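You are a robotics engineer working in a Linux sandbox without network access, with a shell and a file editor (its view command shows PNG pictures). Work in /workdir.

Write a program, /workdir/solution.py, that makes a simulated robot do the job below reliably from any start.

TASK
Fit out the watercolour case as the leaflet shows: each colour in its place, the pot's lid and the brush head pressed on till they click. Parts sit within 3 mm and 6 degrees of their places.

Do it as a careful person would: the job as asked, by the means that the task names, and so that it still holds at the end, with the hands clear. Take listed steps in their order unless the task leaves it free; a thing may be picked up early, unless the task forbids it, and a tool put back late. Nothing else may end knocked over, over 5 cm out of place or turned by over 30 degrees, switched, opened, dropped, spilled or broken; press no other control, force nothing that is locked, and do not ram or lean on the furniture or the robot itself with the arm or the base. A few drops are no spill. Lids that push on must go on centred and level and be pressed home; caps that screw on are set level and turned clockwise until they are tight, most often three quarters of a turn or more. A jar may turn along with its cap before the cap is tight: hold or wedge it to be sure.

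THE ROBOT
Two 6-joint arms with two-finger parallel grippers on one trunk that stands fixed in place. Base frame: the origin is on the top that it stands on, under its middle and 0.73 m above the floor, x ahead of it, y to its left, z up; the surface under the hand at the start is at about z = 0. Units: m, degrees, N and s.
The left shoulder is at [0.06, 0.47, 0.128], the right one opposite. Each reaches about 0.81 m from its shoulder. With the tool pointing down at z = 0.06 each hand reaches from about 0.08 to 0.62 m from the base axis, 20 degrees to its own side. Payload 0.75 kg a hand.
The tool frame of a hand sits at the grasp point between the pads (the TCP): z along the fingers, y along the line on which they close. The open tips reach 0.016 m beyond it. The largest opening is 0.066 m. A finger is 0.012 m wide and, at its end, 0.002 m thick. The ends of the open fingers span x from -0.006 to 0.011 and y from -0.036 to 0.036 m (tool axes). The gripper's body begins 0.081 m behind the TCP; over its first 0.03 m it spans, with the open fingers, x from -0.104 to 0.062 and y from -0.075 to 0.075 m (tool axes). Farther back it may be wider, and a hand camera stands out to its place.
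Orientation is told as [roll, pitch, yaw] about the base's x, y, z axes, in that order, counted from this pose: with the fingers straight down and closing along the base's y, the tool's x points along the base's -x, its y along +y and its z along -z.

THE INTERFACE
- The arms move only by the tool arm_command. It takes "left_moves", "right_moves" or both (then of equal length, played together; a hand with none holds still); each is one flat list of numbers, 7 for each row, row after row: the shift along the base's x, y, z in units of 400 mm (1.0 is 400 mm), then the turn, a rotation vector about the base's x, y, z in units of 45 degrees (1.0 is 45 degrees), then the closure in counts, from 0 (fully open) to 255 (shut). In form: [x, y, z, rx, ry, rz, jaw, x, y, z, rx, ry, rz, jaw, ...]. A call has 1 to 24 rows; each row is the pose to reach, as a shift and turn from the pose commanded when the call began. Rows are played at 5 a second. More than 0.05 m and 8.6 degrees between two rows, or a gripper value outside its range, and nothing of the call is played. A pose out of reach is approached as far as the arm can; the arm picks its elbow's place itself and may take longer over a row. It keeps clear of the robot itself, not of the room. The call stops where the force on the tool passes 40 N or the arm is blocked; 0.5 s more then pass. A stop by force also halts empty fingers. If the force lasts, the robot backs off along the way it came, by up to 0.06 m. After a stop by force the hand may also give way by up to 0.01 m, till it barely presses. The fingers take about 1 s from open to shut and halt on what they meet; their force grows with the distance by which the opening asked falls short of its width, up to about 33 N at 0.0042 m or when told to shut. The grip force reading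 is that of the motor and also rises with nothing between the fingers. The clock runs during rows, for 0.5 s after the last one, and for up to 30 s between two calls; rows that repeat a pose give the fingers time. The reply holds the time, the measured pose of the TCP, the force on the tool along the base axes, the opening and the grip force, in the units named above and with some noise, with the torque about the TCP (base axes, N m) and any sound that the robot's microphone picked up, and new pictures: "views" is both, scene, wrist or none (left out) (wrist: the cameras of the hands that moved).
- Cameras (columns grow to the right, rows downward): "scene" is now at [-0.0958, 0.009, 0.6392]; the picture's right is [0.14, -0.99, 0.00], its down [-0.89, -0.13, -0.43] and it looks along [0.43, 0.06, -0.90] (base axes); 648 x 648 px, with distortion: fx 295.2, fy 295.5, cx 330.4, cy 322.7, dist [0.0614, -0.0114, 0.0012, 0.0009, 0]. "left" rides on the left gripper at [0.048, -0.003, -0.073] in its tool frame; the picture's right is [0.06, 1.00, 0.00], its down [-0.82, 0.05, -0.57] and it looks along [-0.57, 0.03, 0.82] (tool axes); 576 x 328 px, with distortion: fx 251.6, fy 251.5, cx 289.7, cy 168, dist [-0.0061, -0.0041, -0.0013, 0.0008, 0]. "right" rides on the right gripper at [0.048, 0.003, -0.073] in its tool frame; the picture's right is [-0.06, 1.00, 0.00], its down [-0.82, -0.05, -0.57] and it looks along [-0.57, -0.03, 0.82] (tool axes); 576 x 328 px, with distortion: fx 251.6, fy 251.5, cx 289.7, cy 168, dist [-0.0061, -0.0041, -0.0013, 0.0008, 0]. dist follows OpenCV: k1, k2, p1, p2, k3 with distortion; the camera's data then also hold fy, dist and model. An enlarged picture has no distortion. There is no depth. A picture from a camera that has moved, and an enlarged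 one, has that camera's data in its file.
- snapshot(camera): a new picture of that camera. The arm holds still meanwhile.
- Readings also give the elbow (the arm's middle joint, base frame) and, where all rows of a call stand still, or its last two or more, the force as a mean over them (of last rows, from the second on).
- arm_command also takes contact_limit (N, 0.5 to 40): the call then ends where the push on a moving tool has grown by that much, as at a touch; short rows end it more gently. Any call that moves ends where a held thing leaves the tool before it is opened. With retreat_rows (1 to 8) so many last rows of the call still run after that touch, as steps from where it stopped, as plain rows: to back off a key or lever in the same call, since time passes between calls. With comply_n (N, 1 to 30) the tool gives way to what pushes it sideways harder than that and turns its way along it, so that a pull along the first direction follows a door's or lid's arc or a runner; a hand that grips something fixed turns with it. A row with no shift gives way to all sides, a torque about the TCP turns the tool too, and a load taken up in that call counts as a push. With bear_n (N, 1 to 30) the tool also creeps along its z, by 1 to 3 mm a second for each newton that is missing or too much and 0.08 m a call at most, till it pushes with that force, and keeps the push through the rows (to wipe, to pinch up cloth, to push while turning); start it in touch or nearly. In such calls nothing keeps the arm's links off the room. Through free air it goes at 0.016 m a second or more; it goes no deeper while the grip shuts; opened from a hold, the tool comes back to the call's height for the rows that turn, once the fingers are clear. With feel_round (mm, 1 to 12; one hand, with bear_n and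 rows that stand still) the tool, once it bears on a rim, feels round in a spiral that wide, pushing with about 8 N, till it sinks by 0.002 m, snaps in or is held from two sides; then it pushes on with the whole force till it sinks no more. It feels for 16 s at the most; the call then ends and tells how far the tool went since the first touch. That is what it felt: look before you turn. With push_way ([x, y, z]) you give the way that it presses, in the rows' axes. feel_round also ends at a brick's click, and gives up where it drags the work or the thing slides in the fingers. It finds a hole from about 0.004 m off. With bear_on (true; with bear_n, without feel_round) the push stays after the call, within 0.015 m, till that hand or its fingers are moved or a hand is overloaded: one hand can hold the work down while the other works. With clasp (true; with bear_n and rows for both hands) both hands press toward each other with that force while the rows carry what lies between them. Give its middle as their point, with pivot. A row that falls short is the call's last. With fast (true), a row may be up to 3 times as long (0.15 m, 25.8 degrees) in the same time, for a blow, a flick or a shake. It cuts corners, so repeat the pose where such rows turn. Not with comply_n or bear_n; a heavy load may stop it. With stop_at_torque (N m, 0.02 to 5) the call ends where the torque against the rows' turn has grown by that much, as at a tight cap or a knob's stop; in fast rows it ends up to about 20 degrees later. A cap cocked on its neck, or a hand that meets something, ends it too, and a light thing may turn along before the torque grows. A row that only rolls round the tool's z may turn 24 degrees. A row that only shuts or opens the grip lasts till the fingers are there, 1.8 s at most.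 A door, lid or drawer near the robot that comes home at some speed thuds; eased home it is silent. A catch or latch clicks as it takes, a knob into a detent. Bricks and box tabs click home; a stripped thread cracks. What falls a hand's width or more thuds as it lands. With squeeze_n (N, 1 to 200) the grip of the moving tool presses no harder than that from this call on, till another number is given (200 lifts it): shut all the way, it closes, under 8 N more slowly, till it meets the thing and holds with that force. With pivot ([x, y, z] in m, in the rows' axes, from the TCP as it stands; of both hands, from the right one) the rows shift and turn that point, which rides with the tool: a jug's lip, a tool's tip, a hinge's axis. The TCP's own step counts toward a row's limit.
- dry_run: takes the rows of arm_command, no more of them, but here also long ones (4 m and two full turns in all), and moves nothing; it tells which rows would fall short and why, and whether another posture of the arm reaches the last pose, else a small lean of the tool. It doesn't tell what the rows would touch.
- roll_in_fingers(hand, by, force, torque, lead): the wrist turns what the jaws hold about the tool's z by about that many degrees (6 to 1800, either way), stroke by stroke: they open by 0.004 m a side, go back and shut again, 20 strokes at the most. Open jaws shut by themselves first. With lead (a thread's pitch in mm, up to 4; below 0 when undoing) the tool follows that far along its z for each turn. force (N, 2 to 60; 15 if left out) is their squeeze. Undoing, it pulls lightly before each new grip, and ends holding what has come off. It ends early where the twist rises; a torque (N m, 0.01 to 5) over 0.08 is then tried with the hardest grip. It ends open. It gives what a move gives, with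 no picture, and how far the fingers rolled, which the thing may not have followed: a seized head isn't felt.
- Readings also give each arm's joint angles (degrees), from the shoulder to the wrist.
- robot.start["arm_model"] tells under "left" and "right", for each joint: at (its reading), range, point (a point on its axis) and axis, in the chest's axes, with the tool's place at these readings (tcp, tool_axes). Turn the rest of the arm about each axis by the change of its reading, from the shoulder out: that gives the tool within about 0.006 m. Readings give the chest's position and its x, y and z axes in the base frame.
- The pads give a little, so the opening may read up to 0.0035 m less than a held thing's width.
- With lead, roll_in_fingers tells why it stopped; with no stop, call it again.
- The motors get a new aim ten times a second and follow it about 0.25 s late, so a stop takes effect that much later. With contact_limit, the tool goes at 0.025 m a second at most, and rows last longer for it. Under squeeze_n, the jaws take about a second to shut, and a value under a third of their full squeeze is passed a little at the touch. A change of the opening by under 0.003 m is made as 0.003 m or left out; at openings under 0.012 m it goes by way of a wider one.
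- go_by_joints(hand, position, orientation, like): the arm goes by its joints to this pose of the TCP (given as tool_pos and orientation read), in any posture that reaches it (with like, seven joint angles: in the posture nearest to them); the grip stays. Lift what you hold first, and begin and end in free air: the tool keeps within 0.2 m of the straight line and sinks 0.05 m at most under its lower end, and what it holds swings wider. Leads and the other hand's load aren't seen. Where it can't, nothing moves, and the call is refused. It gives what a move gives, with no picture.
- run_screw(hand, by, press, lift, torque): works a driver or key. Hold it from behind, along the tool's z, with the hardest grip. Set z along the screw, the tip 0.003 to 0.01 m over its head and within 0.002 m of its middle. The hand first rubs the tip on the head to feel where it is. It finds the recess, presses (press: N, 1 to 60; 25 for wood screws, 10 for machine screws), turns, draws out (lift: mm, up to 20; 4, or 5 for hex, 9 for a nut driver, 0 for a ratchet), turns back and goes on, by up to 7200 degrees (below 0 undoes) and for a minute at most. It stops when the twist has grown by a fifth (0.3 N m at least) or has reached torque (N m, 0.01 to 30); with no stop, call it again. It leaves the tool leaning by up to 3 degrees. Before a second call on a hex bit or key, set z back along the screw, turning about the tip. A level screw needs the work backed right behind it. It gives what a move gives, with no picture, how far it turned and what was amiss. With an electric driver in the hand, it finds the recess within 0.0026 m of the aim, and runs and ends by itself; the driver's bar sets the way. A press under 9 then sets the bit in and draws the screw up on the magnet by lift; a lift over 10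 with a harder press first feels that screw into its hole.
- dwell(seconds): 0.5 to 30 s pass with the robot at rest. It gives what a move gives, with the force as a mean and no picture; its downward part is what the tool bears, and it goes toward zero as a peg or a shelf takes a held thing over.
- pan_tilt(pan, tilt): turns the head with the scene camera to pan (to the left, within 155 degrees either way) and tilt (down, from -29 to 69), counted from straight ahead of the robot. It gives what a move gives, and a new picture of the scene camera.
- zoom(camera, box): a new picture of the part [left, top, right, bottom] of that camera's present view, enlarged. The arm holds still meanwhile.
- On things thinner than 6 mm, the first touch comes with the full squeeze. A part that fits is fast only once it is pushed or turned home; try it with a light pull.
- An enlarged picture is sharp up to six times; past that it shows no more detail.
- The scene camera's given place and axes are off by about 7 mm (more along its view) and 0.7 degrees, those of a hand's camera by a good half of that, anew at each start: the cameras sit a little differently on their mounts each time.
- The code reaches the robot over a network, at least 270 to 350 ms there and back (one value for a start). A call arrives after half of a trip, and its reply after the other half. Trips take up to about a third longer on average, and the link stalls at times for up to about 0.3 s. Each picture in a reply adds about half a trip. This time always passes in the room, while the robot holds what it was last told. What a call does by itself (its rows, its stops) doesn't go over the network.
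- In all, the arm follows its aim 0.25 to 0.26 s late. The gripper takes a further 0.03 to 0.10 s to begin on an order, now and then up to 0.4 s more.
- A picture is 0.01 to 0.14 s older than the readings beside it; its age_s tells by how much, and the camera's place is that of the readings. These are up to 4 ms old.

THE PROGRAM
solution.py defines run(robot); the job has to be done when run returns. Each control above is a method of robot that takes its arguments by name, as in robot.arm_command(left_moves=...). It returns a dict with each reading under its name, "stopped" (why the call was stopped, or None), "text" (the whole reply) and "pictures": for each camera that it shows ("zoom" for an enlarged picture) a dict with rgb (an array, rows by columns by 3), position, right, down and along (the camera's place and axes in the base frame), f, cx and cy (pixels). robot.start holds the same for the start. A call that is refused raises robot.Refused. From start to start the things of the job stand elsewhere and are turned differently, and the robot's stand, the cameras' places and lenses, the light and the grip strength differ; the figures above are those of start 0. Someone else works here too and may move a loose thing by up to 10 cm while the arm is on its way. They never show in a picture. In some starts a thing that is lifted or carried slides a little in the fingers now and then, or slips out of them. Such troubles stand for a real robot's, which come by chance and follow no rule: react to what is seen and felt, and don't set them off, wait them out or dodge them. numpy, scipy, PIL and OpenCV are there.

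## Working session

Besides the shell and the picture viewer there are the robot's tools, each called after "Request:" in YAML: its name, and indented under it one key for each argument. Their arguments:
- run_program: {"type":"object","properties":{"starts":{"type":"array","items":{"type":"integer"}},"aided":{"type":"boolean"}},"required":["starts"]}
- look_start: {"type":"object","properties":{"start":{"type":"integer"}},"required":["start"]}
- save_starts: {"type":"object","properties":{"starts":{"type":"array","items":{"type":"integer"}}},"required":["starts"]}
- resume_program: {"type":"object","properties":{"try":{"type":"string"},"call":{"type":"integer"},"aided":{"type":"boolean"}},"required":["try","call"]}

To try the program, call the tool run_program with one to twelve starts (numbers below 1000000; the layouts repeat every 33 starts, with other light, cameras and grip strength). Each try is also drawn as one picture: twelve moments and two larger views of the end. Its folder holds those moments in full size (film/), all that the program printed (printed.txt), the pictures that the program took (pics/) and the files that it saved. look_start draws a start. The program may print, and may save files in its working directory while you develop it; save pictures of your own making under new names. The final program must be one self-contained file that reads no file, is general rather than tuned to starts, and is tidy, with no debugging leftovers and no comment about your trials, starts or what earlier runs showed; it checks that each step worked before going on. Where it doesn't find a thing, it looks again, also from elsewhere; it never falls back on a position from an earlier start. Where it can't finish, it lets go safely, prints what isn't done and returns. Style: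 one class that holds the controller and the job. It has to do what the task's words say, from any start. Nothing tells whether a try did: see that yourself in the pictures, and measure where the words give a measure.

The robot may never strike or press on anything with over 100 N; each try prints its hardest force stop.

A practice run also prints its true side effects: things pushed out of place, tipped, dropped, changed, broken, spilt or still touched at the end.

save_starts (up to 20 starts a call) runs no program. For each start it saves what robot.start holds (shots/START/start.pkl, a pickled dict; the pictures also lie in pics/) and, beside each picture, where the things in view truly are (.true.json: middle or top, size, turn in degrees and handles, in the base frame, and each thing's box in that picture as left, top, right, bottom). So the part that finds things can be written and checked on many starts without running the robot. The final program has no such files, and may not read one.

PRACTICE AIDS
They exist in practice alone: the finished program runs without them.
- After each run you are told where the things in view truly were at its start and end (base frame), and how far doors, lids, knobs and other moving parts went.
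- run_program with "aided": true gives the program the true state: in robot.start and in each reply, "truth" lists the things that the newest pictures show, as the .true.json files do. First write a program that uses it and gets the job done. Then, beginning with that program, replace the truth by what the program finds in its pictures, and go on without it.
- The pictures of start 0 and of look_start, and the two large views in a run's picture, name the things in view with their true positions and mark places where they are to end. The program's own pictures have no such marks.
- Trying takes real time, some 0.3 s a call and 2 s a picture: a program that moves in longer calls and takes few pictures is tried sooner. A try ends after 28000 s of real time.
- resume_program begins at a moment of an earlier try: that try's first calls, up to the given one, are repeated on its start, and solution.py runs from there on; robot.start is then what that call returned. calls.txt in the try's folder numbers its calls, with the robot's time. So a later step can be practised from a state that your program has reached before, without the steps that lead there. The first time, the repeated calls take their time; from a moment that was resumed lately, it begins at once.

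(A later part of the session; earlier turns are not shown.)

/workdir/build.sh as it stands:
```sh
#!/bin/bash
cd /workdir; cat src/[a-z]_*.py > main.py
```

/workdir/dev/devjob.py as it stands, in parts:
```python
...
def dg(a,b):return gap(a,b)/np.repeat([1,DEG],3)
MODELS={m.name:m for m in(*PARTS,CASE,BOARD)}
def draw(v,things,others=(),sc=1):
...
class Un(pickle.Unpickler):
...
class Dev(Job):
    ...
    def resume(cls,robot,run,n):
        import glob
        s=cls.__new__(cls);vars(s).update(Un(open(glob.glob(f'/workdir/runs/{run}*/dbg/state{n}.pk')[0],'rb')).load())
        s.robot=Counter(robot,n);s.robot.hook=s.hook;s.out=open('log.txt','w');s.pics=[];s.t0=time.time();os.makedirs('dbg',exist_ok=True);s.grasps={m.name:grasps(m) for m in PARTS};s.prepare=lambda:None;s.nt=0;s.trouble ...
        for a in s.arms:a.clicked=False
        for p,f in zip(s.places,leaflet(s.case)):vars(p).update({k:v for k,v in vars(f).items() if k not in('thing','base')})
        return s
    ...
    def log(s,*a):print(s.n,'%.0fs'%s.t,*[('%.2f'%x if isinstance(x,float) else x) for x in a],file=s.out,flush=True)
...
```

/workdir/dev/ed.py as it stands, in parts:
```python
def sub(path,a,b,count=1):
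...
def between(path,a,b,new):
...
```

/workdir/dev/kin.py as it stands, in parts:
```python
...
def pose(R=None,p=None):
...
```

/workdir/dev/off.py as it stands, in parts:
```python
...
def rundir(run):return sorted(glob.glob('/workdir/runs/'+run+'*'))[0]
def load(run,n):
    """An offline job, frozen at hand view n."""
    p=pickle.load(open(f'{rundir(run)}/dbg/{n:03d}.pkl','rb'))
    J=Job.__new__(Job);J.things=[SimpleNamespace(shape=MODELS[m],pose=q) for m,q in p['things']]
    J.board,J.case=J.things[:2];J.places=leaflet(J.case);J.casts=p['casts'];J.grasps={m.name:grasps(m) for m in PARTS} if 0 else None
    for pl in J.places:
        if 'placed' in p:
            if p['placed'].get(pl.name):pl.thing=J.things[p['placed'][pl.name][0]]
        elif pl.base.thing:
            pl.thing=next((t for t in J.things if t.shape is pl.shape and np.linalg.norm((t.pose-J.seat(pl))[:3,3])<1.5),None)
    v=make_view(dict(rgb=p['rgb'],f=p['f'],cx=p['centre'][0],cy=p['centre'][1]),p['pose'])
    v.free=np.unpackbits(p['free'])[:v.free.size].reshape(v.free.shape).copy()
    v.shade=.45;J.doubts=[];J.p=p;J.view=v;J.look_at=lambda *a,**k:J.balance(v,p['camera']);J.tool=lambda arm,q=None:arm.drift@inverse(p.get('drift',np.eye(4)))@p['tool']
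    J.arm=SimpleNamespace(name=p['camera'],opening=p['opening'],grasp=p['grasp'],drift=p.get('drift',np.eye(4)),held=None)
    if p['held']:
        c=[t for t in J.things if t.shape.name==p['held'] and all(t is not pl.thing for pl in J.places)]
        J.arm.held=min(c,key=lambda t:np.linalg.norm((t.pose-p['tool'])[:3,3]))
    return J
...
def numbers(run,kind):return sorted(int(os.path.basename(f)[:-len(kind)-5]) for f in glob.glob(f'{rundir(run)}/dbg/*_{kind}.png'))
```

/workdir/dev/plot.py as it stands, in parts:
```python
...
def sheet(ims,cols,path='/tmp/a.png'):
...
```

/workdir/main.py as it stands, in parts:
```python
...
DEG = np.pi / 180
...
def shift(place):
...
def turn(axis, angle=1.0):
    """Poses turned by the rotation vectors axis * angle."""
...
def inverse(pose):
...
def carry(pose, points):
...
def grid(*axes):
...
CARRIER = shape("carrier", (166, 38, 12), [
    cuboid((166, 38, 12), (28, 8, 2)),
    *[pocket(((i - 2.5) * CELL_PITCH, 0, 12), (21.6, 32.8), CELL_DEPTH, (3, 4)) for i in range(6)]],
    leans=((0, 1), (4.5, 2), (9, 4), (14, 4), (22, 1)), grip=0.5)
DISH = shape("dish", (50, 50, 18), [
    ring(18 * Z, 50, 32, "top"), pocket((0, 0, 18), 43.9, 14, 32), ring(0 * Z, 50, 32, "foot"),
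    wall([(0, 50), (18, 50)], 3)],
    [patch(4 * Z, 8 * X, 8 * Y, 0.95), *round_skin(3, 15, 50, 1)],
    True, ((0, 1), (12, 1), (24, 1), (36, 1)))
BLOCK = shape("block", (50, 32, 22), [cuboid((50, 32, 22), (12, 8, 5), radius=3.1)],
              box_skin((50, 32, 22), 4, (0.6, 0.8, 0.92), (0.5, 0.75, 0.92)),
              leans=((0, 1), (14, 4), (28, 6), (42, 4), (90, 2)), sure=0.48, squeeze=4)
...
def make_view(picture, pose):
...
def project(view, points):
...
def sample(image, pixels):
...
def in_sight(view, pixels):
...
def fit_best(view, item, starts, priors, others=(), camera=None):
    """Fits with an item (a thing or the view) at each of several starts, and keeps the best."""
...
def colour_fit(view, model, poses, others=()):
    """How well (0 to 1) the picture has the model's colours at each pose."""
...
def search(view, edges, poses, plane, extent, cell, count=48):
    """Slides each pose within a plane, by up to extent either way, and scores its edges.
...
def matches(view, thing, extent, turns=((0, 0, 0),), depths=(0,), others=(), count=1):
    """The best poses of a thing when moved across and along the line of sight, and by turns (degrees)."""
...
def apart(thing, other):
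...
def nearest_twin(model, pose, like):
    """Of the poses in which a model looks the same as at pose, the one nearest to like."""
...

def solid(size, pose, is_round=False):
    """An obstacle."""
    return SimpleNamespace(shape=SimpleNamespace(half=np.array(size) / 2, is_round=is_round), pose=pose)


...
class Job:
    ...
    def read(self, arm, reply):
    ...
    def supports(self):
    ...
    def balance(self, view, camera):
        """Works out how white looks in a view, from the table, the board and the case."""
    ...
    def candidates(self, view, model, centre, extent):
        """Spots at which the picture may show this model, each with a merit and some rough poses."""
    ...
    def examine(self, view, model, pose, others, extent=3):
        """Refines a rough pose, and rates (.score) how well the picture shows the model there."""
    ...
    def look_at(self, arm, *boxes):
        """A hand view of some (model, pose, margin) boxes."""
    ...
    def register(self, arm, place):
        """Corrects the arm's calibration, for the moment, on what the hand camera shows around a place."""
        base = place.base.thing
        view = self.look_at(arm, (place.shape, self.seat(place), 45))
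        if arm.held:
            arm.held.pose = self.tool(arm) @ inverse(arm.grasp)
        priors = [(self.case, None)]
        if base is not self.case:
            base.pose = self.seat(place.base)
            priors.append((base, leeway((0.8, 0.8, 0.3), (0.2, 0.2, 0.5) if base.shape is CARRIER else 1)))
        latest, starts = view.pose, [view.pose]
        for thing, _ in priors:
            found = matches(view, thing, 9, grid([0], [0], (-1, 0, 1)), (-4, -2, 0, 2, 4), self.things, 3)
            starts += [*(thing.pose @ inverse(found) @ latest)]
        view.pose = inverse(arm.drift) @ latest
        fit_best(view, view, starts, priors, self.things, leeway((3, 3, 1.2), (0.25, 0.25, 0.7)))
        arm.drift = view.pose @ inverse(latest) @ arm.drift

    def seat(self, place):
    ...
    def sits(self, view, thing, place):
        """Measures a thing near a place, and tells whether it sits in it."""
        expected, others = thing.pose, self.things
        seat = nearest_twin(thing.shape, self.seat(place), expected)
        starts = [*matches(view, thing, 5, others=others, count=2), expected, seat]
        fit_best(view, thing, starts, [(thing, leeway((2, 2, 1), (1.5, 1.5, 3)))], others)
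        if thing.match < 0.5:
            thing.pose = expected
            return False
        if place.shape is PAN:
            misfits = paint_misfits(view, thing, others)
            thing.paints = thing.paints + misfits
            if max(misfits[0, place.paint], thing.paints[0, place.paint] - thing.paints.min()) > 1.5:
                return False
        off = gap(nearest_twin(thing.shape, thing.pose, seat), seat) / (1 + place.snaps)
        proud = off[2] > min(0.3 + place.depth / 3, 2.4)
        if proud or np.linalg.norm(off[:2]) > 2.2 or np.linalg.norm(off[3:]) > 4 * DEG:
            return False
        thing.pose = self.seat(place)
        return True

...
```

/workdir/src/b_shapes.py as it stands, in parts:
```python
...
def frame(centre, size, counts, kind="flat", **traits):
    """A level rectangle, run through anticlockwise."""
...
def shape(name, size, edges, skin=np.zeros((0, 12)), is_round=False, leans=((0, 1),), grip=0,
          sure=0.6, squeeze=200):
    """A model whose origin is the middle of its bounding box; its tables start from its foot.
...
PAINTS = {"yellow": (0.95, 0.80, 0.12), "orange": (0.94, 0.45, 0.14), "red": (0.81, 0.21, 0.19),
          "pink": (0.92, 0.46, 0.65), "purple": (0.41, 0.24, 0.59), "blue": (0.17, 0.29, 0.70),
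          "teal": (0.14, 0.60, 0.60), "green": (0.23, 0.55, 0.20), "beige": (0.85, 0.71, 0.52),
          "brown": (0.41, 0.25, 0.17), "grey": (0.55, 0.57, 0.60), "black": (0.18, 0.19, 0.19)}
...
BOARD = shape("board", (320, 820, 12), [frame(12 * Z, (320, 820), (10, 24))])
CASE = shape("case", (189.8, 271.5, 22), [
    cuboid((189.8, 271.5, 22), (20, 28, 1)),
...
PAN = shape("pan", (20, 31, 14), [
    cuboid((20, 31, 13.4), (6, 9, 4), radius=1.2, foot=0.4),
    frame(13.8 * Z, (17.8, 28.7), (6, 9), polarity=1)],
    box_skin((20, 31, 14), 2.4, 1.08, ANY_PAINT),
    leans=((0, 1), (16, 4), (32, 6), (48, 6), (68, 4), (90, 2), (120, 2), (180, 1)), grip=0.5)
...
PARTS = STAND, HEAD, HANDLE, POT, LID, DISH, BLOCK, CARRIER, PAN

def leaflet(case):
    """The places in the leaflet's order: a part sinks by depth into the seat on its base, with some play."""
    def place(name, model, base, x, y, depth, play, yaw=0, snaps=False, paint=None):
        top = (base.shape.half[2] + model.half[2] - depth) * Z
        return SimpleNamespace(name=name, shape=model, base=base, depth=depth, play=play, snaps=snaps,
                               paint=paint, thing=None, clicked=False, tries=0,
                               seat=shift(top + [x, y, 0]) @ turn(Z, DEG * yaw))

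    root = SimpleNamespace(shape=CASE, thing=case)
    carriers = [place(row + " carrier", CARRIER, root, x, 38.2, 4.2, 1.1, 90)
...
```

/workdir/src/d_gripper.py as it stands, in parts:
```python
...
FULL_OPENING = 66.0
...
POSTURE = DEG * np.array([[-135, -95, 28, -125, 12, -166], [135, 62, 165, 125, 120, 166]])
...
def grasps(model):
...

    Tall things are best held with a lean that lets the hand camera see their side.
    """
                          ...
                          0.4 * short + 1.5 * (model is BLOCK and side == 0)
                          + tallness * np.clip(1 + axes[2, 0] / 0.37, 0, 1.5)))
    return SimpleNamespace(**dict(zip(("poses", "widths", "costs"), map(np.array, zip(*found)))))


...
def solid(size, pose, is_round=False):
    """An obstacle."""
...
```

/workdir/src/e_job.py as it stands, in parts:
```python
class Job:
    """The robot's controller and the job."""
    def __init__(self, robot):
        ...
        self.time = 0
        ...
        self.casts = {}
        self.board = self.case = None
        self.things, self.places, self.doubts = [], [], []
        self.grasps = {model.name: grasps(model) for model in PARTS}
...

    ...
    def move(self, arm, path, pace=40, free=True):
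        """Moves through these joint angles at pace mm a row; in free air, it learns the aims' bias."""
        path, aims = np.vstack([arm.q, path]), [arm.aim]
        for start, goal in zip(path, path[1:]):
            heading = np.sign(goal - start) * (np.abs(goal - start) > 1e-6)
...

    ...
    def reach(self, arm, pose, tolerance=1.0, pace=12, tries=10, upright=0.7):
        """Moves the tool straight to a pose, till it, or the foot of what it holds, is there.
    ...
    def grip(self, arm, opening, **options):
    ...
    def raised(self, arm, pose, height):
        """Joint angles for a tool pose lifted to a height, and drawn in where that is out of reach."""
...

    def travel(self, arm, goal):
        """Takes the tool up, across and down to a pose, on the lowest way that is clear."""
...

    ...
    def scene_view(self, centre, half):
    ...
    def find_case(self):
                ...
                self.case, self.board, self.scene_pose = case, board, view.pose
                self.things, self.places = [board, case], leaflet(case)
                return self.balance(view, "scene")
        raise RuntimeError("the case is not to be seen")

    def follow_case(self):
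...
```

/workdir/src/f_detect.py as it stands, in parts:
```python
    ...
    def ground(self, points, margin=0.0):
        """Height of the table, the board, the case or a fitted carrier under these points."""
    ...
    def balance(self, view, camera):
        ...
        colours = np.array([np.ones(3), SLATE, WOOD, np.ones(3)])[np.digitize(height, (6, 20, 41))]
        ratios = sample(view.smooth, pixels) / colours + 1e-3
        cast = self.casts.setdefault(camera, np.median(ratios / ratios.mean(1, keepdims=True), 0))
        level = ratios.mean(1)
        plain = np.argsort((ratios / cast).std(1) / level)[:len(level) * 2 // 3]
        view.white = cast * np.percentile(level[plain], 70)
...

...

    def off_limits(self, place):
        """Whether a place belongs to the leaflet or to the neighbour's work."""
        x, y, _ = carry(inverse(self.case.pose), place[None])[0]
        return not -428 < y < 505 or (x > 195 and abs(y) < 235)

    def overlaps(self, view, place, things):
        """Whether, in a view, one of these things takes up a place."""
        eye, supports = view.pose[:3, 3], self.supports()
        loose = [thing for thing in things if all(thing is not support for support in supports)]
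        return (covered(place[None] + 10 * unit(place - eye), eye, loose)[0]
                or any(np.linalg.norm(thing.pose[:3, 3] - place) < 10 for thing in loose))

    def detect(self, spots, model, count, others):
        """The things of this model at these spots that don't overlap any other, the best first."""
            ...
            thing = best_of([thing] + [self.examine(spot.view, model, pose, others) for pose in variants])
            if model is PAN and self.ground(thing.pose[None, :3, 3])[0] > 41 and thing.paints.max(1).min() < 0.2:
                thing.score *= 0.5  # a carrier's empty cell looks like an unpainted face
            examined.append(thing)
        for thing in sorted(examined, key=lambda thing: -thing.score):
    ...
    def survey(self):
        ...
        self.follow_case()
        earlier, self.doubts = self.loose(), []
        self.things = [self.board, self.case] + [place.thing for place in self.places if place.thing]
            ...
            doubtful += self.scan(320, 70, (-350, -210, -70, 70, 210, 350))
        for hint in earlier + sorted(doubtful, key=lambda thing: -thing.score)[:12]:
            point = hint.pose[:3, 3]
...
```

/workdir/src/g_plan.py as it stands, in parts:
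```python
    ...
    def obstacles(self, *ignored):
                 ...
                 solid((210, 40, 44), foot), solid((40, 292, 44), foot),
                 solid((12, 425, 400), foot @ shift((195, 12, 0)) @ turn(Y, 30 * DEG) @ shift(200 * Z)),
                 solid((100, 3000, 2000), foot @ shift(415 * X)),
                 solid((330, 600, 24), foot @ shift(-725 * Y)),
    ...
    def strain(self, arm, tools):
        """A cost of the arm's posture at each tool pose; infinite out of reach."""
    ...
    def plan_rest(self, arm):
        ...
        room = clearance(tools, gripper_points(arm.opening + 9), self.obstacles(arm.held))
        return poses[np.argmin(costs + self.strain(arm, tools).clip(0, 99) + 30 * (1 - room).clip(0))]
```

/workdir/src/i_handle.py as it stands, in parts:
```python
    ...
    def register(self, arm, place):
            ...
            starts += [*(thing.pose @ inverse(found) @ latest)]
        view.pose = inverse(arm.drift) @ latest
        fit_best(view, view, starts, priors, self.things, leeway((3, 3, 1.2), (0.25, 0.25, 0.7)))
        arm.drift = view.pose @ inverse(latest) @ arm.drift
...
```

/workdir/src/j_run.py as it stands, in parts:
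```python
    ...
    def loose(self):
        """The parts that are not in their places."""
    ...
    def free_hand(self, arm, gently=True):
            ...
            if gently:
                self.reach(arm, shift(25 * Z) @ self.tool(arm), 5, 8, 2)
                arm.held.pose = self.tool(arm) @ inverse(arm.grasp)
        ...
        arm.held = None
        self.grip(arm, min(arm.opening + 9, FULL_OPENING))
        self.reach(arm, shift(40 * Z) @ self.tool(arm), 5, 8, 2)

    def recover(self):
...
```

View /tmp/a.png

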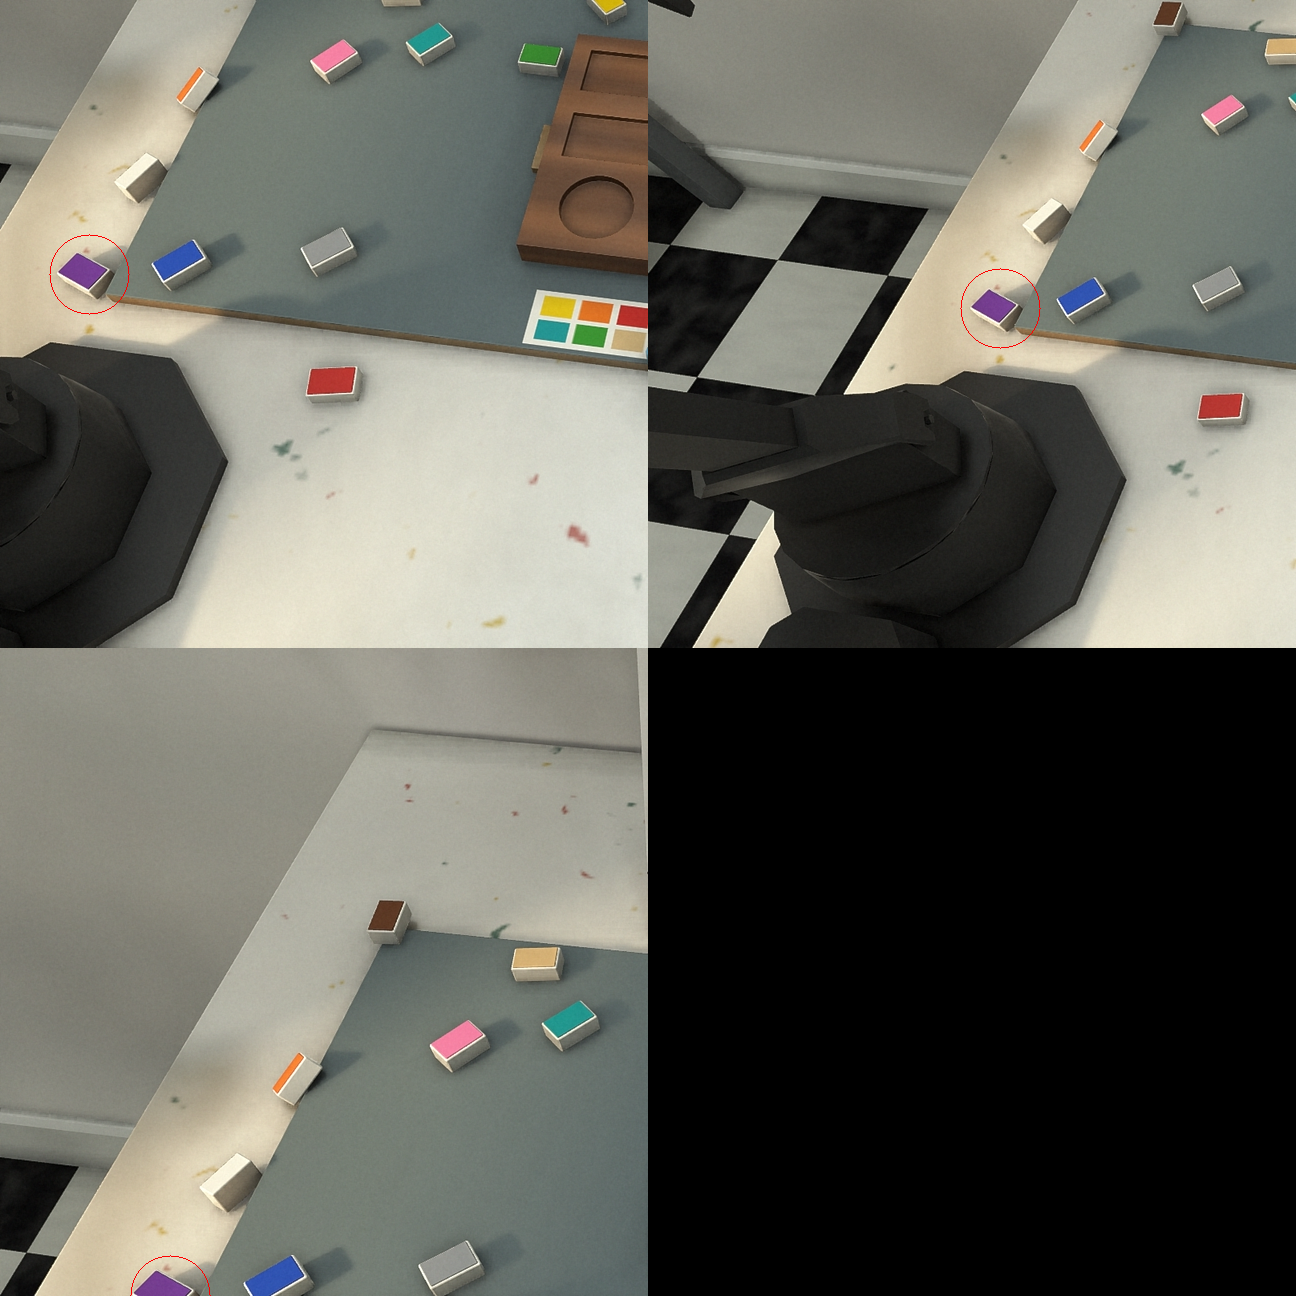

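```bash
cd /workdir/dev; cat >> off.py <<'E'
import json
def scene_job(run,state=None):
    r=rundir(run);L=pickle.load(open(r+'/log.pkl','rb'))
    f=sorted(glob.glob(r+'/dbg/state*.pk'),key=lambda s:int(s.split('state')[-1][:-3]))
    f=f[0] if state is None else [x for x in f if int(x.split('state')[-1][:-3])<=state][-1]
    J=Job.__new__(Job);vars(J).update(Un(open(f,'rb')).load());J.r=r;return J
def scene_pic(J,n):
    f=f'{J.r}/pics/{n:03d}_zoom.json';j=json.load(open(f));im=cv2.imread(f[:-4]+'png')[...,::-1]
    return J.balance(make_view(dict(rgb=im,f=j['f'],cx=j['cx'],cy=j['cy']),J.scene_pose),'scene') if im.shape[0]==648 else None
E
python3 - <<'E'
from off import *
J=scene_job('034_start42');p=np.array([219,511,7.])
J.things=J.things[:2]
for n in range(62,71):
    v=scene_pic(J,n)
    if v is None or not in_sight(v,project(v,p)):continue
    print(n,v.white,sample(v.smooth,project(v,p+7*Z))/v.white,sample(v.smooth,project(v,p+[0,25,-7]))/v.white)
    S=J.candidates(v,PAN,p,20);print([(s.merit.round(2),s.place.round()) for s in S])
    t=J.examine(v,PAN,shift(p)@turn(Z,-20*DEG),[],8);print(t.score,t.match,t.share,colour_fit(v,PAN,t.pose[None]),t.pose[:3,3])
E
```

```text
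65 [218.5  217.36 206.59] [0.53 0.28 0.7 ] [1.08 1.04 1.1 ]
[(np.float64(0.56), array([213., 505.,  15.])), (np.float64(0.38), array([197., 509.,  15.]))]
0.7650495565758904 0.779335199719473 0.9089707297860912 [0.9] [217.94 512.17   7.02]
66 [164.19 163.33 155.24] [0.72 0.39 0.93] [1.35 1.28 1.36]
[(np.float64(0.37), array([213., 505.,  15.])), (np.float64(0.34), array([197., 509.,  15.]))]
0.5441336136870256 0.7760281291594426 0.9089366556317109 [0.62] [217.94 512.2    7.02]
```

```bash
cd /workdir/dev; cat ed.py; cp ../main.py /tmp/main_034.py; cp ../main.py old_main.py; python3 - <<'E'
from off import *
J=scene_job('034_start42');print((J.arms[0].links.limits/DEG).round())
E
```

```text
def sub(path,a,b,count=1):
    path='/workdir/'+path;s=open(path).read();assert a in s,(path,a);open(path,'w').write(s.replace(a,b) if count==0 else s.replace(a,b,count))
def between(path,a,b,new):
    path='/workdir/'+path;s=open(path).read();i=s.index(a);j=s.index(b,i) if b else len(s);open(path,'w').write(s[:i]+new+s[j:])
[[-175.  175.]
 [-104.   70.]
 [   2.  178.]
 [-175.  175.]
 [-105.  126.]
 [-175.  175.]]
```

```bash
cd /workdir/dev; cat > /tmp/e1.py <<'E'
from ed import *
# leaflet
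sub('src/b_shapes.py','''CASE = shape("case"''','''LEAFLET = shape("leaflet", (305, 424, 100), [
    frame(100 * Z, (305, 424), (14, 20)), frame((-100.7, -128.7, 100), (69, 100), (12, 16))])
CASE = shape("case"''')
sub('src/b_shapes.py','def leaflet(case):','def places_in(case):')
sub('src/e_job.py','self.board = self.case = None','self.board = self.case = self.leaflet = None')
sub('src/e_job.py','self.things, self.places, self.doubts = [], [], []','self.things, self.places, self.doubts, self.earlier = [], [], [], []')
sub('src/e_job.py','''[board, case], leaflet(case)
                return self.balance(view, "scene")
        raise RuntimeError("the case is not to be seen")
''','''[board, case], places_in(case)
                self.balance(view, "scene")
                return self.find_leaflet()
        raise RuntimeError("the case is not to be seen")

    def find_leaflet(self):
        """Finds where along the back of the board the leaflet stands."""
        face = self.case.pose @ shift((195, 0, -26)) @ turn(Y, -60 * DEG) @ shift(LEAFLET.half[0] * X)
        pose = face @ shift(-LEAFLET.half[2] * Z)
        view = self.scene_view(face[:3, 3], (80, 400, 130))
        scores, shifts = search(view, LEAFLET.edges, pose[None], face, 180, 2.5, count=64)
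        level = np.abs(shifts @ face[:3, 0]) < 15
        self.leaflet = SimpleNamespace(shape=LEAFLET, pose=shift(shifts[level][scores[0, level].argmax()]) @ pose)
''')
sub('src/g_plan.py','''                 solid((12, 425, 400), foot @ shift((195, 12, 0)) @ turn(Y, 30 * DEG) @ shift(200 * Z)),
''','''                 solid(2 * LEAFLET.half + [100, 16, 10], self.leaflet.pose),
''')
between('src/f_detect.py','    def off_limits','    def overlaps','''    def off_limits(self, place):
        """Whether a place lies off the table, in the leaflet or among the neighbour's work."""
        across = carry(inverse(self.case.pose), place[None])[0, 1]
        _, y, z = carry(inverse(self.leaflet.pose), place[None])[0]
        return not -428 < across < 505 or (abs(y) < LEAFLET.half[1] and z < LEAFLET.half[2] + 3)

    def may_be_cell(self, pan):
        """Whether a pan may be just an empty cell of a carrier, which looks grey or unpainted."""
        colourless = min(pan.paints.max(1).min(), pan.paints[:, list(PAINTS).index("grey")].min()) < 0.7
        expected = any(thing.shape is PAN and apart(thing, pan) < 15 for thing in self.earlier)
        return colourless and not expected and self.ground(pan.pose[None, :3, 3], 8)[0] > 41

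''')
between('src/f_detect.py','            if model is PAN and self.ground(thing','            examined.append','''            if model is PAN and self.may_be_cell(thing):
                thing.score *= 0.5
''')
sub('src/f_detect.py','earlier, self.doubts = self.loose(), []','self.earlier, self.doubts = self.loose(), []')
sub('src/f_detect.py','for hint in earlier +','for hint in self.earlier +')
# white
sub('src/f_detect.py','''        ratios = sample(view.smooth, pixels) / colours + 1e-3
''','''        ratios = sample(view.smooth, pixels) / colours + 1e-3
        on_table = (np.abs(carry(inverse(self.case.pose), low)[:, :2]) < (200, 460)).all(1)
        ratios = ratios[on_table] if on_table.sum() > 60 else ratios
''')
# limits
sub('src/e_job.py','''        path, aims = np.vstack([arm.q, path]), [arm.aim]
''','''        path, aims = np.vstack([arm.q, np.clip(path, *(POSTURE + [[-3 * DEG], [3 * DEG]]))]), [arm.aim]
''')
sub('src/j_run.py','''        self.grip(arm, min(arm.opening + 9, FULL_OPENING))
        self.reach(arm, shift(40 * Z) @ self.tool(arm), 5, 8, 2)
''','''        self.grip(arm, min(arm.opening + 9, FULL_OPENING))
        self.rise(arm, 40)
''')
sub('src/j_run.py','self.reach(arm, shift(25 * Z) @ self.tool(arm), 5, 8, 2)','self.rise(arm, 25)')
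sub('src/e_job.py','''    def travel(self''','''    def rise(self, arm, height):
        tool = self.tool(arm)
        self.move(arm, self.raised(arm, tool, tool[2, 3] + height), 8)

    def travel(self''')
sub('src/g_plan.py','''        return poses[np.argmin(costs + self.strain(arm, tools).clip(0, 99) + 30 * (1 - room).clip(0))]''',
'''        strain = (self.strain(arm, tools) + self.strain(arm, shift(30 * Z) @ tools)) / 2
        return poses[np.argmin(costs + strain.clip(0, 1e4) + 30 * (1 - room).clip(0))]''')
sub('src/d_gripper.py','''    Tall things are best held with a lean that lets the hand camera see their side.''','''    Tall things are best held with a lean that lets the hand camera see their side, flat things
    so that it looks down on them.''')
sub('src/d_gripper.py','''                          + tallness * np.clip(1 + axes[2, 0] / 0.37, 0, 1.5)))''','''                          + tallness * np.clip(1 + axes[2, 0] / 0.37, 0, 1.5)
                          + (4 - tallness) * np.clip(-3 * axes[2, 0] - 1, 0, 1)))''')
sub('dev/devjob.py','leaflet(s.case)','places_in(s.case)')
sub('dev/off.py','leaflet(J.case)','places_in(J.case)')
sub('dev/off.py','J.doubts=[];J.p=p','J.doubts=[];J.earlier=[];J.leaflet=fake_leaflet(J);J.p=p')
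sub('dev/off.py','J.r=r;return J','J.r=r;J.earlier=getattr(J,"earlier",[]);J.leaflet=getattr(J,"leaflet",None) or fake_leaflet(J);return J')
sub('dev/devjob.py','(*PARTS,CASE,BOARD)}','(*PARTS,CASE,BOARD,LEAFLET)}\ndef fake_leaflet(J):return SimpleNamespace(shape=LEAFLET,pose=J.case.pose@shift((195,12,-26))@turn(Y,-60*DEG)@shift(LEAFLET.half*[1,0,-1]))')
sub('dev/devjob.py','s.clicks=0\n','s.clicks=0;s.earlier=getattr(s,"earlier",[]);s.leaflet=getattr(s,"leaflet",None) or fake_leaflet(s)\n')
E
PYTHONPATH=. python3 /tmp/e1.py && ../build.sh && python3 - <<'E'
from off import *
ims=[]
for r in sorted(glob.glob('../runs/035_*')):
    L=pickle.load(open(r+'/leaf.pkl','rb'));p=L['views'][0];v=make_view(p,p['pose'])
    J=Job.__new__(Job);J.case=SimpleNamespace(shape=CASE,pose=L['case']);J.scene_view=lambda *a:v
    import main;S=main.search;got=[]
    main.search=lambda *a,**k:(got.append(S(*a,**k)),got[-1])[1]
    t=time.time();J.find_leaflet();main.search=S
    sc,sh=got[0];lv=np.abs(sh@J.leaflet.pose[:3,0])<15;best=sh[lv][sc[0,lv].argmax()];far=lv&(np.linalg.norm(sh-best,axis=-1)>20)
    print(r[-7:],(inverse(L['case'])@J.leaflet.pose@shift(LEAFLET.half*[-1,0,1]))[:3,3].round(),sc[0,lv].max().round(2),sc[0,far].max().round(2),round(time.time()-t,1))
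    ims.append(draw(v,[J.leaflet])[100:500])
sheet(ims[:6],3)
E
```

```text
start66 [195.   0. -26.] 0.85 0.61 0.1
start67 [192.  22. -30.] 0.78 0.52 0.0
start68 [194.  85. -28.] 0.8 0.54 0.0
start69 [191. -15. -32.] 0.82 0.56 0.1
start70 [195.  -0. -26.] 0.85 0.57 0.0
start71 [194.   0. -28.] 0.81 0.53 0.0
start72 [195.  77. -26.] 0.89 0.59 0.1
start73 [194.  37. -28.] 0.75 0.53 0.0
start74 [194.  -0. -28.] 0.83 0.55 0.0
start75 [194.  20. -28.] 0.85 0.56 0.0
start76 [195.  -0. -26.] 0.83 0.55 0.0
start77 [195.  28. -26.] 0.8 0.55 0.0
```

View /tmp/a.png

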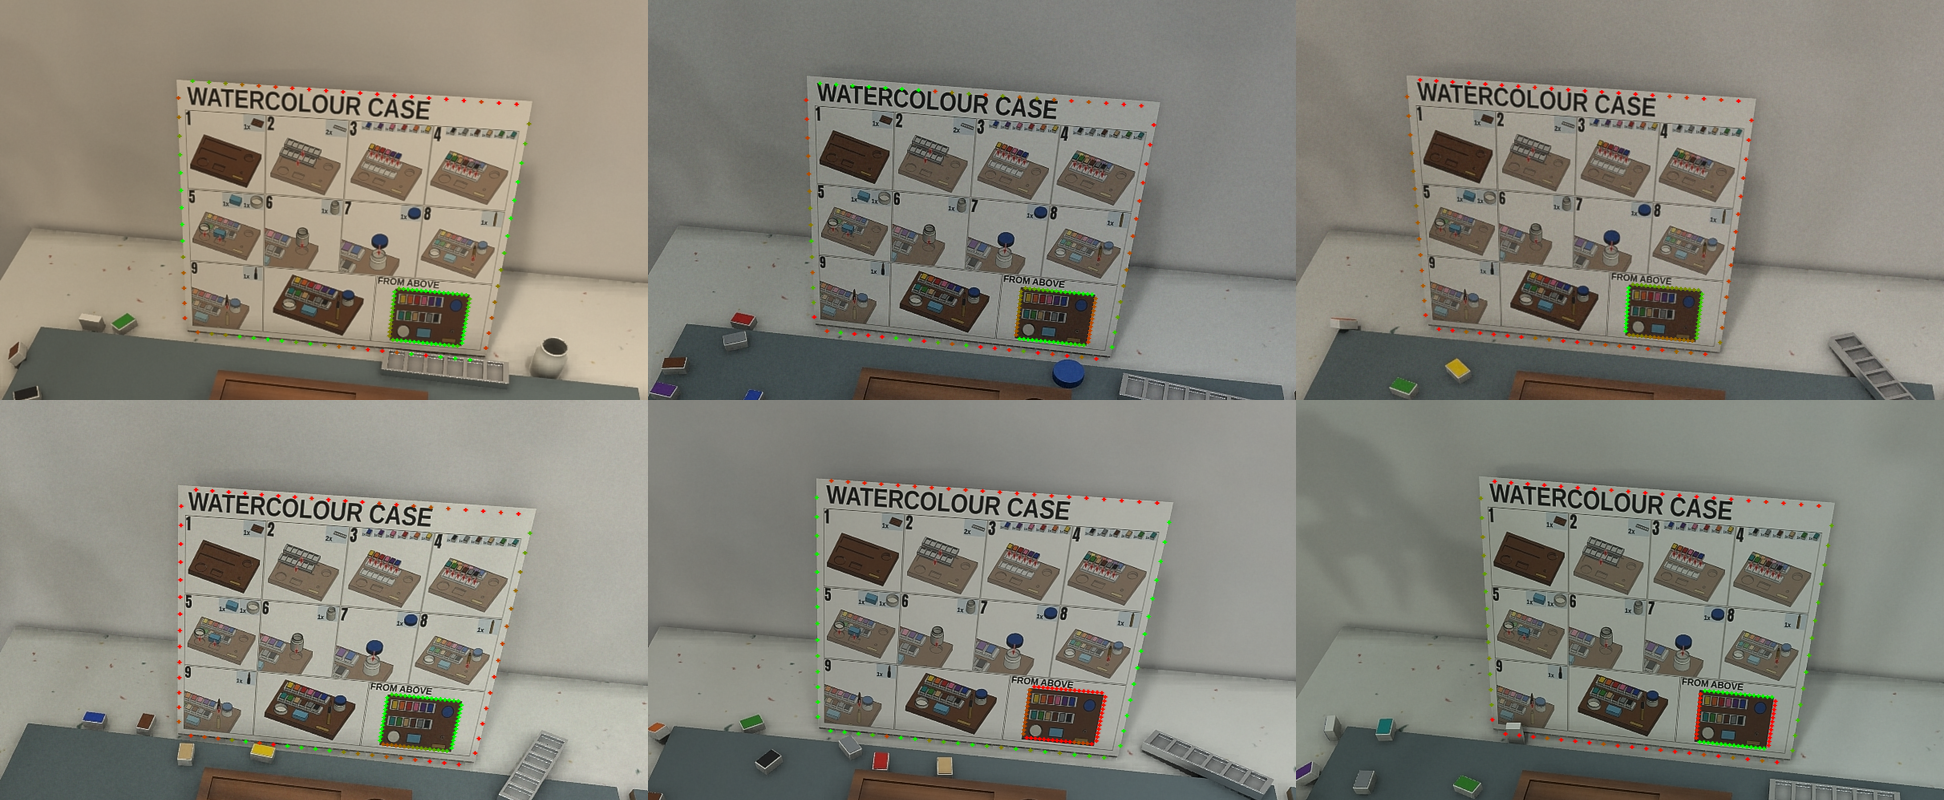

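```bash
cd /workdir/dev; cat > /tmp/e2.py <<'E'
from ed import *
sub('src/i_handle.py','''        view.pose = inverse(arm.drift) @ latest
''','''        priors += [(other.thing, None) for other in self.places
                   if other.shape is CARRIER and other.thing and place.shape in (DISH, BLOCK)]
        view.pose = inverse(arm.drift) @ latest
''')
E
PYTHONPATH=. python3 /tmp/e2.py; sed -i 's/place.shape in (DISH, BLOCK)\]/any(place.shape is model for model in (DISH, BLOCK))]/' ../src/i_handle.py; ../build.sh; cat > t17.py <<'E'
from off import *
import old_main,main
for run in sorted(glob.glob('../runs/034_*')):
    run=run[8:]
    for n in numbers(run,'register'):
        p=pickle.load(open(f'{rundir(run)}/dbg/{n:03d}.pkl','rb'))
        if p['tag'] not in sys.argv[1:]:continue
        out=[]
        for F in(old_main.Job.register,Job.register):
            J=load(run,n);pl=[x for x in J.places if x.name==p['tag']][0];T=J.tool(J.arm);d0=J.arm.drift
            if J.arm.held is None and pl.thing is None:pass
            old_main.CARRIER=CARRIER
            F(J,J.arm,pl);T=J.tool(J.arm);out.append(dg(T,inverse(J.arm.drift)@T)[:3].round(1))
        print(run[4:],n,'held' if J.arm.held else 'free',*out,round(J.case.match,2))
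E
python3 t17.py dish
```

```text
start0 147 held [-0.9  1.6  0.1] [-1.   1.9 -0.3] 0.34
start0 149 held [-0.9  2.3 -0.7] [-1.   2.2 -0.6] 0.32
start0 150 free [-0.6  2.4 -0.5] [-1.   2.3 -0.4] 0.37
start1 123 held [ 1.5  0.5 -1. ] [ 1.4  0.5 -0.9] 0.39
start1 125 held [ 1.8  0.5 -1.2] [ 1.6  0.2 -0.9] 0.41
start1 126 free [ 1.9  0.3 -1.1] [ 1.6  0.1 -0.8] 0.43
start10 130 held [ 0.8  0.3 -0.6] [ 0.7  0.3 -1.1] 0.28
start10 132 held [ 0.8 -0.1 -0.6] [ 0.8 -0.  -1. ] 0.25
start10 133 free [0.7 0.5 0.1] [ 0.8  0.4 -0.2] 0.36
start35 158 held [ 0.3  1.1 -0.9] [ 0.3  0.9 -1.3] 0.43
start35 160 held [ 0.3  1.2 -1.4] [ 0.4  1.  -1.5] 0.5
start35 161 free [ 0.2  1.2 -0.8] [ 0.4  1.1 -1. ] 0.46
start37 124 held [-0.9 -0.5 -0.2] [-1.2 -0.5 -0.9] 0.35
start37 126 held [-1.2 -0.7 -0.5] [-1.5 -0.7 -0.8] 0.42
start37 127 free [-1.1 -0.8 -0.2] [-1.3 -0.8 -0.5] 0.45
start40 143 held [1.4 1.1 0. ] [1.2 1.  0.2] 0.32
start40 145 held [ 1.3  1.5 -0.2] [ 1.3 -1.4 -0.3] 0.25
start40 147 held [ 1.3  1.8 -0.2] [ 1.3  1.8 -0.2] 0.27
start40 149 held [ 1.3  1.7 -0. ] [ 1.3  1.8 -0.1] 0.27
start42 208 held [ 1.   0.2 -0.2] [ 0.9  0.3 -0.7] 0.3
start42 210 held [ 0.9  0.4 -0.6] [ 0.8  0.5 -0.7] 0.28
start42 212 held [ 1.   0.5 -0.6] [ 0.8  0.5 -0.8] 0.28
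start42 214 held [ 0.3  0.5 -1.4] [ 1.2  0.2 -1. ] 0.32
start42 216 held [-0.3  2.  -5.3] [ 0.7  0.2 -0.8] 0.34
start42 217 free [-0.9  2.  -4.6] [-0.9  2.1 -4.7] 0.44
start5 146 held [ 0.2 -0.4 -1.4] [ 0.2 -0.4 -1.4] 0.43
start5 148 held [ 0.2 -0.4 -1.7] [ 0.3 -0.4 -1.6] 0.37
start5 149 free [-0.  -0.2 -1.3] [ 0.1 -0.2 -1.1] 0.46
```

```bash
cd /workdir/dev; cat > /tmp/e3.py <<'E'
from ed import *
between('src/i_handle.py','        latest, starts = view.pose, [view.pose]','        fit_best(view, view, starts','''        latest, view.pose = view.pose, inverse(arm.drift) @ view.pose
        starts = [latest, view.pose]
        for thing, _ in priors:
            found = matches(view, thing, 9, grid([0], [0], (-1, 0, 1)), (-4, -2, 0, 2, 4), self.things, 3)
            starts += [*(thing.pose @ inverse(found) @ view.pose)]
        if place.shape.name in ("dish", "block"):
            priors += [(carrier, None) for carrier in self.supports()[2:]]
''')
sub('src/i_handle.py','''        starts = [*matches(view, thing, 5, others=others, count=2), expected, seat]
''','''        starts = [*matches(view, thing, 5, others=others, count=2), expected, seat, *cocked(place, seat)]
''')
sub('src/d_gripper.py','''def solid(''','''def cocked(place, seat):
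    """Poses in which a thing stands on the floor of its seat with one side left on the rim."""
    ways = turn(Z, np.arange(6) * np.pi / 3)[:, :3, 0]
    leans = np.minimum(place.depth / (2 * np.abs(ways) @ place.shape.half), 10 * DEG)
    return seat @ shift(1.5 * ways + min(place.depth / 2, 3.5) * Z) @ turn(np.cross(ways, Z), leans)


def solid(''')
E
PYTHONPATH=. python3 /tmp/e3.py; ../build.sh; sed -n '/def register/,/def seat/p' ../src/i_handle.py; python3 t17.py dish | grep -E "start4[02]"
cat > t18.py <<'E'
from off import *
import main,re
def measure(J,v,thing,pl):
    got={};fb=main.fit_best
    def spy(v,item,*a,**k):fb(v,item,*a,**k);got['pose']=item.pose
    main.fit_best=spy
    try:r=J.sits(v,thing,pl)
    finally:main.fit_best=fb
    return r,dg(nearest_twin(thing.shape,got['pose'],J.seat(pl)),J.seat(pl)).round(1)
if __name__=='__main__':
  tot=0
  for run in sorted(sum([glob.glob(f'../runs/{a}*') for a in sys.argv[1:]],[])):
    run=run[8:];log=open(rundir(run)+'/log.txt').read()
    for n,name,res,rest in re.findall(r'^(\d+) \d+s CHECK (.*?) (True|False) (.*)',log,re.M):
        J=load(run,int(n));pl=[x for x in J.places if x.name==name][0];seat=J.seat(pl)
        t=min([t for t in J.things if t.shape is pl.shape],key=lambda t:np.linalg.norm((t.pose-seat)[:3,3]));t.paints=np.zeros((2,12))
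        r,e=measure(J,J.look_at(),t,pl);tot+=1
        if str(r)!=res or not r:print(run,n,name,res,rest[:42],'->',r,round(t.match,2),e)
    J=scene_job(run,99999)
    for pl in J.places:
        if not pl.thing:
            c=[t for t in J.loose() if t.shape is pl.shape]
            if c and pl.base.thing and 'REVIEW' in log:pl.thing=c[0];c[0].pose=J.seat(pl)
    names=re.findall(r'^\d+ \d+s REVIEW (.*?) (True|False) (.*)',log,re.M)
    if not names:continue
    pics=sorted(int(f.split('_')[0]) for f in os.listdir(J.r+'/pics') if f.endswith('zoom.png'))
    V=[v for v in (scene_pic(J,n) for n in pics[-24:]) if v is not None][-16:]
    for (name,res,rest),v in zip(names[-16:],V):
        pl=[x for x in J.places if x.name==name][0];r,e=measure(J,v,pl.thing,pl);tot+=1
        if str(r)!=res or not r or name=='dish':print(run,'REVIEW',name,res,rest[:42],'->',r,round(pl.thing.match,2),e)
  print(tot)
E
time python3 t18.py 034
```

```text
    def register(self, arm, place):
        """Corrects the arm's calibration, for the moment, on what the hand camera shows around a place."""
        base = place.base.thing
        view = self.look_at(arm, (place.shape, self.seat(place), 45))
        if arm.held:
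            arm.held.pose = self.tool(arm) @ inverse(arm.grasp)
        priors = [(self.case, None)]
        if base is not self.case:
            base.pose = self.seat(place.base)
            priors.append((base, leeway((0.8, 0.8, 0.3), (0.2, 0.2, 0.5) if base.shape is CARRIER else 1)))
        latest, view.pose = view.pose, inverse(arm.drift) @ view.pose
        starts = [latest, view.pose]
        for thing, _ in priors:
            found = matches(view, thing, 9, grid([0], [0], (-1, 0, 1)), (-4, -2, 0, 2, 4), self.things, 3)
            starts += [*(thing.pose @ inverse(found) @ view.pose)]
        if place.shape.name in ("dish", "block"):
            priors += [(carrier, None) for carrier in self.supports()[2:]]
        fit_best(view, view, starts, priors, self.things, leeway((3, 3, 1.2), (0.25, 0.25, 0.7)))
        arm.drift = view.pose @ inverse(latest) @ arm.drift

    def seat(self, place):
start40 143 held [1.4 1.1 0. ] [1.2 1.  0.2] 0.32
start40 145 held [ 1.3  1.5 -0.2] [ 1.2 -1.3 -0.3] 0.25
start40 147 held [ 1.3  1.8 -0.2] [ 1.3  1.8 -0.2] 0.27
start40 149 held [ 1.3  1.7 -0. ] [ 1.3  1.7 -0. ] 0.27
start42 208 held [ 1.   0.2 -0.2] [ 0.9  0.3 -0.7] 0.3
start42 210 held [ 0.9  0.4 -0.6] [ 0.8  0.5 -0.6] 0.28
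start42 212 held [ 1.   0.5 -0.6] [ 0.9  0.5 -0.7] 0.28
start42 214 held [ 0.3  0.5 -1.4] [ 0.2  0.4 -1.3] 0.33
start42 216 held [-0.3  2.  -5.3] [ 0.6  0.1 -0.6] 0.35
start42 217 free [-0.9  2.  -4.6] [0.5 0.2 0.1] 0.48
034_start0 REVIEW dish True 0.83 [-0.2 -0.5  0.2  0.2 -0.6  0. ] -> True 0.83 [-0.4 -0.9  0.1  0.2 -0.6  0. ]
034_start1 REVIEW dish True 0.83 [ 0.2  0.3  0.3  0.2 -0.5  0. ] -> True 0.83 [-0.   0.4  0.2  0.2 -0.6  0. ]
034_start10 REVIEW yellow True 0.76 [-1.5  0.8 -0.1 -0.1 -1.   0.2] yello -> False 0.75 [-2.6  2.  -0.3 -0.2 -1.   0.4]
034_start10 REVIEW orange True 0.79 [-1.2  0.3 -0.1  0.2 -1.  -0.2] orang -> False 0.78 [-2.1  1.5 -0.4  0.2 -1.   0. ]
034_start10 REVIEW red True 0.80 [-1.6  0.8 -0.2  0.4 -0.9  0.1] red o -> False 0.8 [-2.4  2.  -0.5  0.2 -1.   0.2]
034_start10 REVIEW pink True 0.77 [-1.4  0.8 -0.2  0.3 -1.   0. ] pink  -> False 0.78 [-2.2  1.9 -0.3  0.3 -1.1  0.3]
034_start10 REVIEW purple True 0.81 [-1.3  0.6 -0.  -0.  -1.   0.1] purpl -> False 0.8 [-1.7  1.8 -0.5 -0.  -1.   0.3]
034_start10 REVIEW dish True 0.82 [ 0.6 -0.3  0.2  0.3 -0.5  0. ] -> True 0.82 [-0.5  0.3  0.1  0.3 -0.5  0. ]
034_start35 REVIEW dish True 0.84 [ 0.3 -0.3  0.2  0.2 -0.6  0. ] -> True 0.84 [ 0.  -0.5  0.2  0.2 -0.6  0. ]
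034_start37 61 pink False 0.85 [ 0.4 -4.  -0.9  0.4 -0.2  0.1] pink  -> False 0.85 [ 0.4 -4.  -0.9  0.4 -0.2  0.1]
034_start37 128 dish True 0.81 [ 1.  -0.3  2.3 -0.8 -1.9  0.1] -> False 0.79 [ 1.3 -0.1  2.9 -0.2 -2.3  0.1]
034_start37 REVIEW dish True 0.84 [ 0.8 -0.2  0.9 -0.4 -2.6  0. ] -> False 0.82 [-0.2 -0.5  2.6 -1.  -3.   0.1]
034_start37 REVIEW block True 0.64 [ 0.7  0.8  0.2 -0.1 -0.  -0.1] -> False 0.71 [-1.2  0.8  3.3  2.6  6.4  1. ]
034_start42 REVIEW dish True 0.54 [ 0.6 -1.2  0.8 -1.   0.4 -0. ] -> False 0.76 [-0.8 -1.7  3.  -6.2  2.7 -0. ]
034_start5 REVIEW dish True 0.82 [-0.5  0.3  0.1  0.3 -0.6  0. ] -> True 0.82 [-0.7  0.3  0.1  0.3 -0.6  0. ]
267
real	0m38.679s
user	0m37.031s
sys	0m0.587s
```

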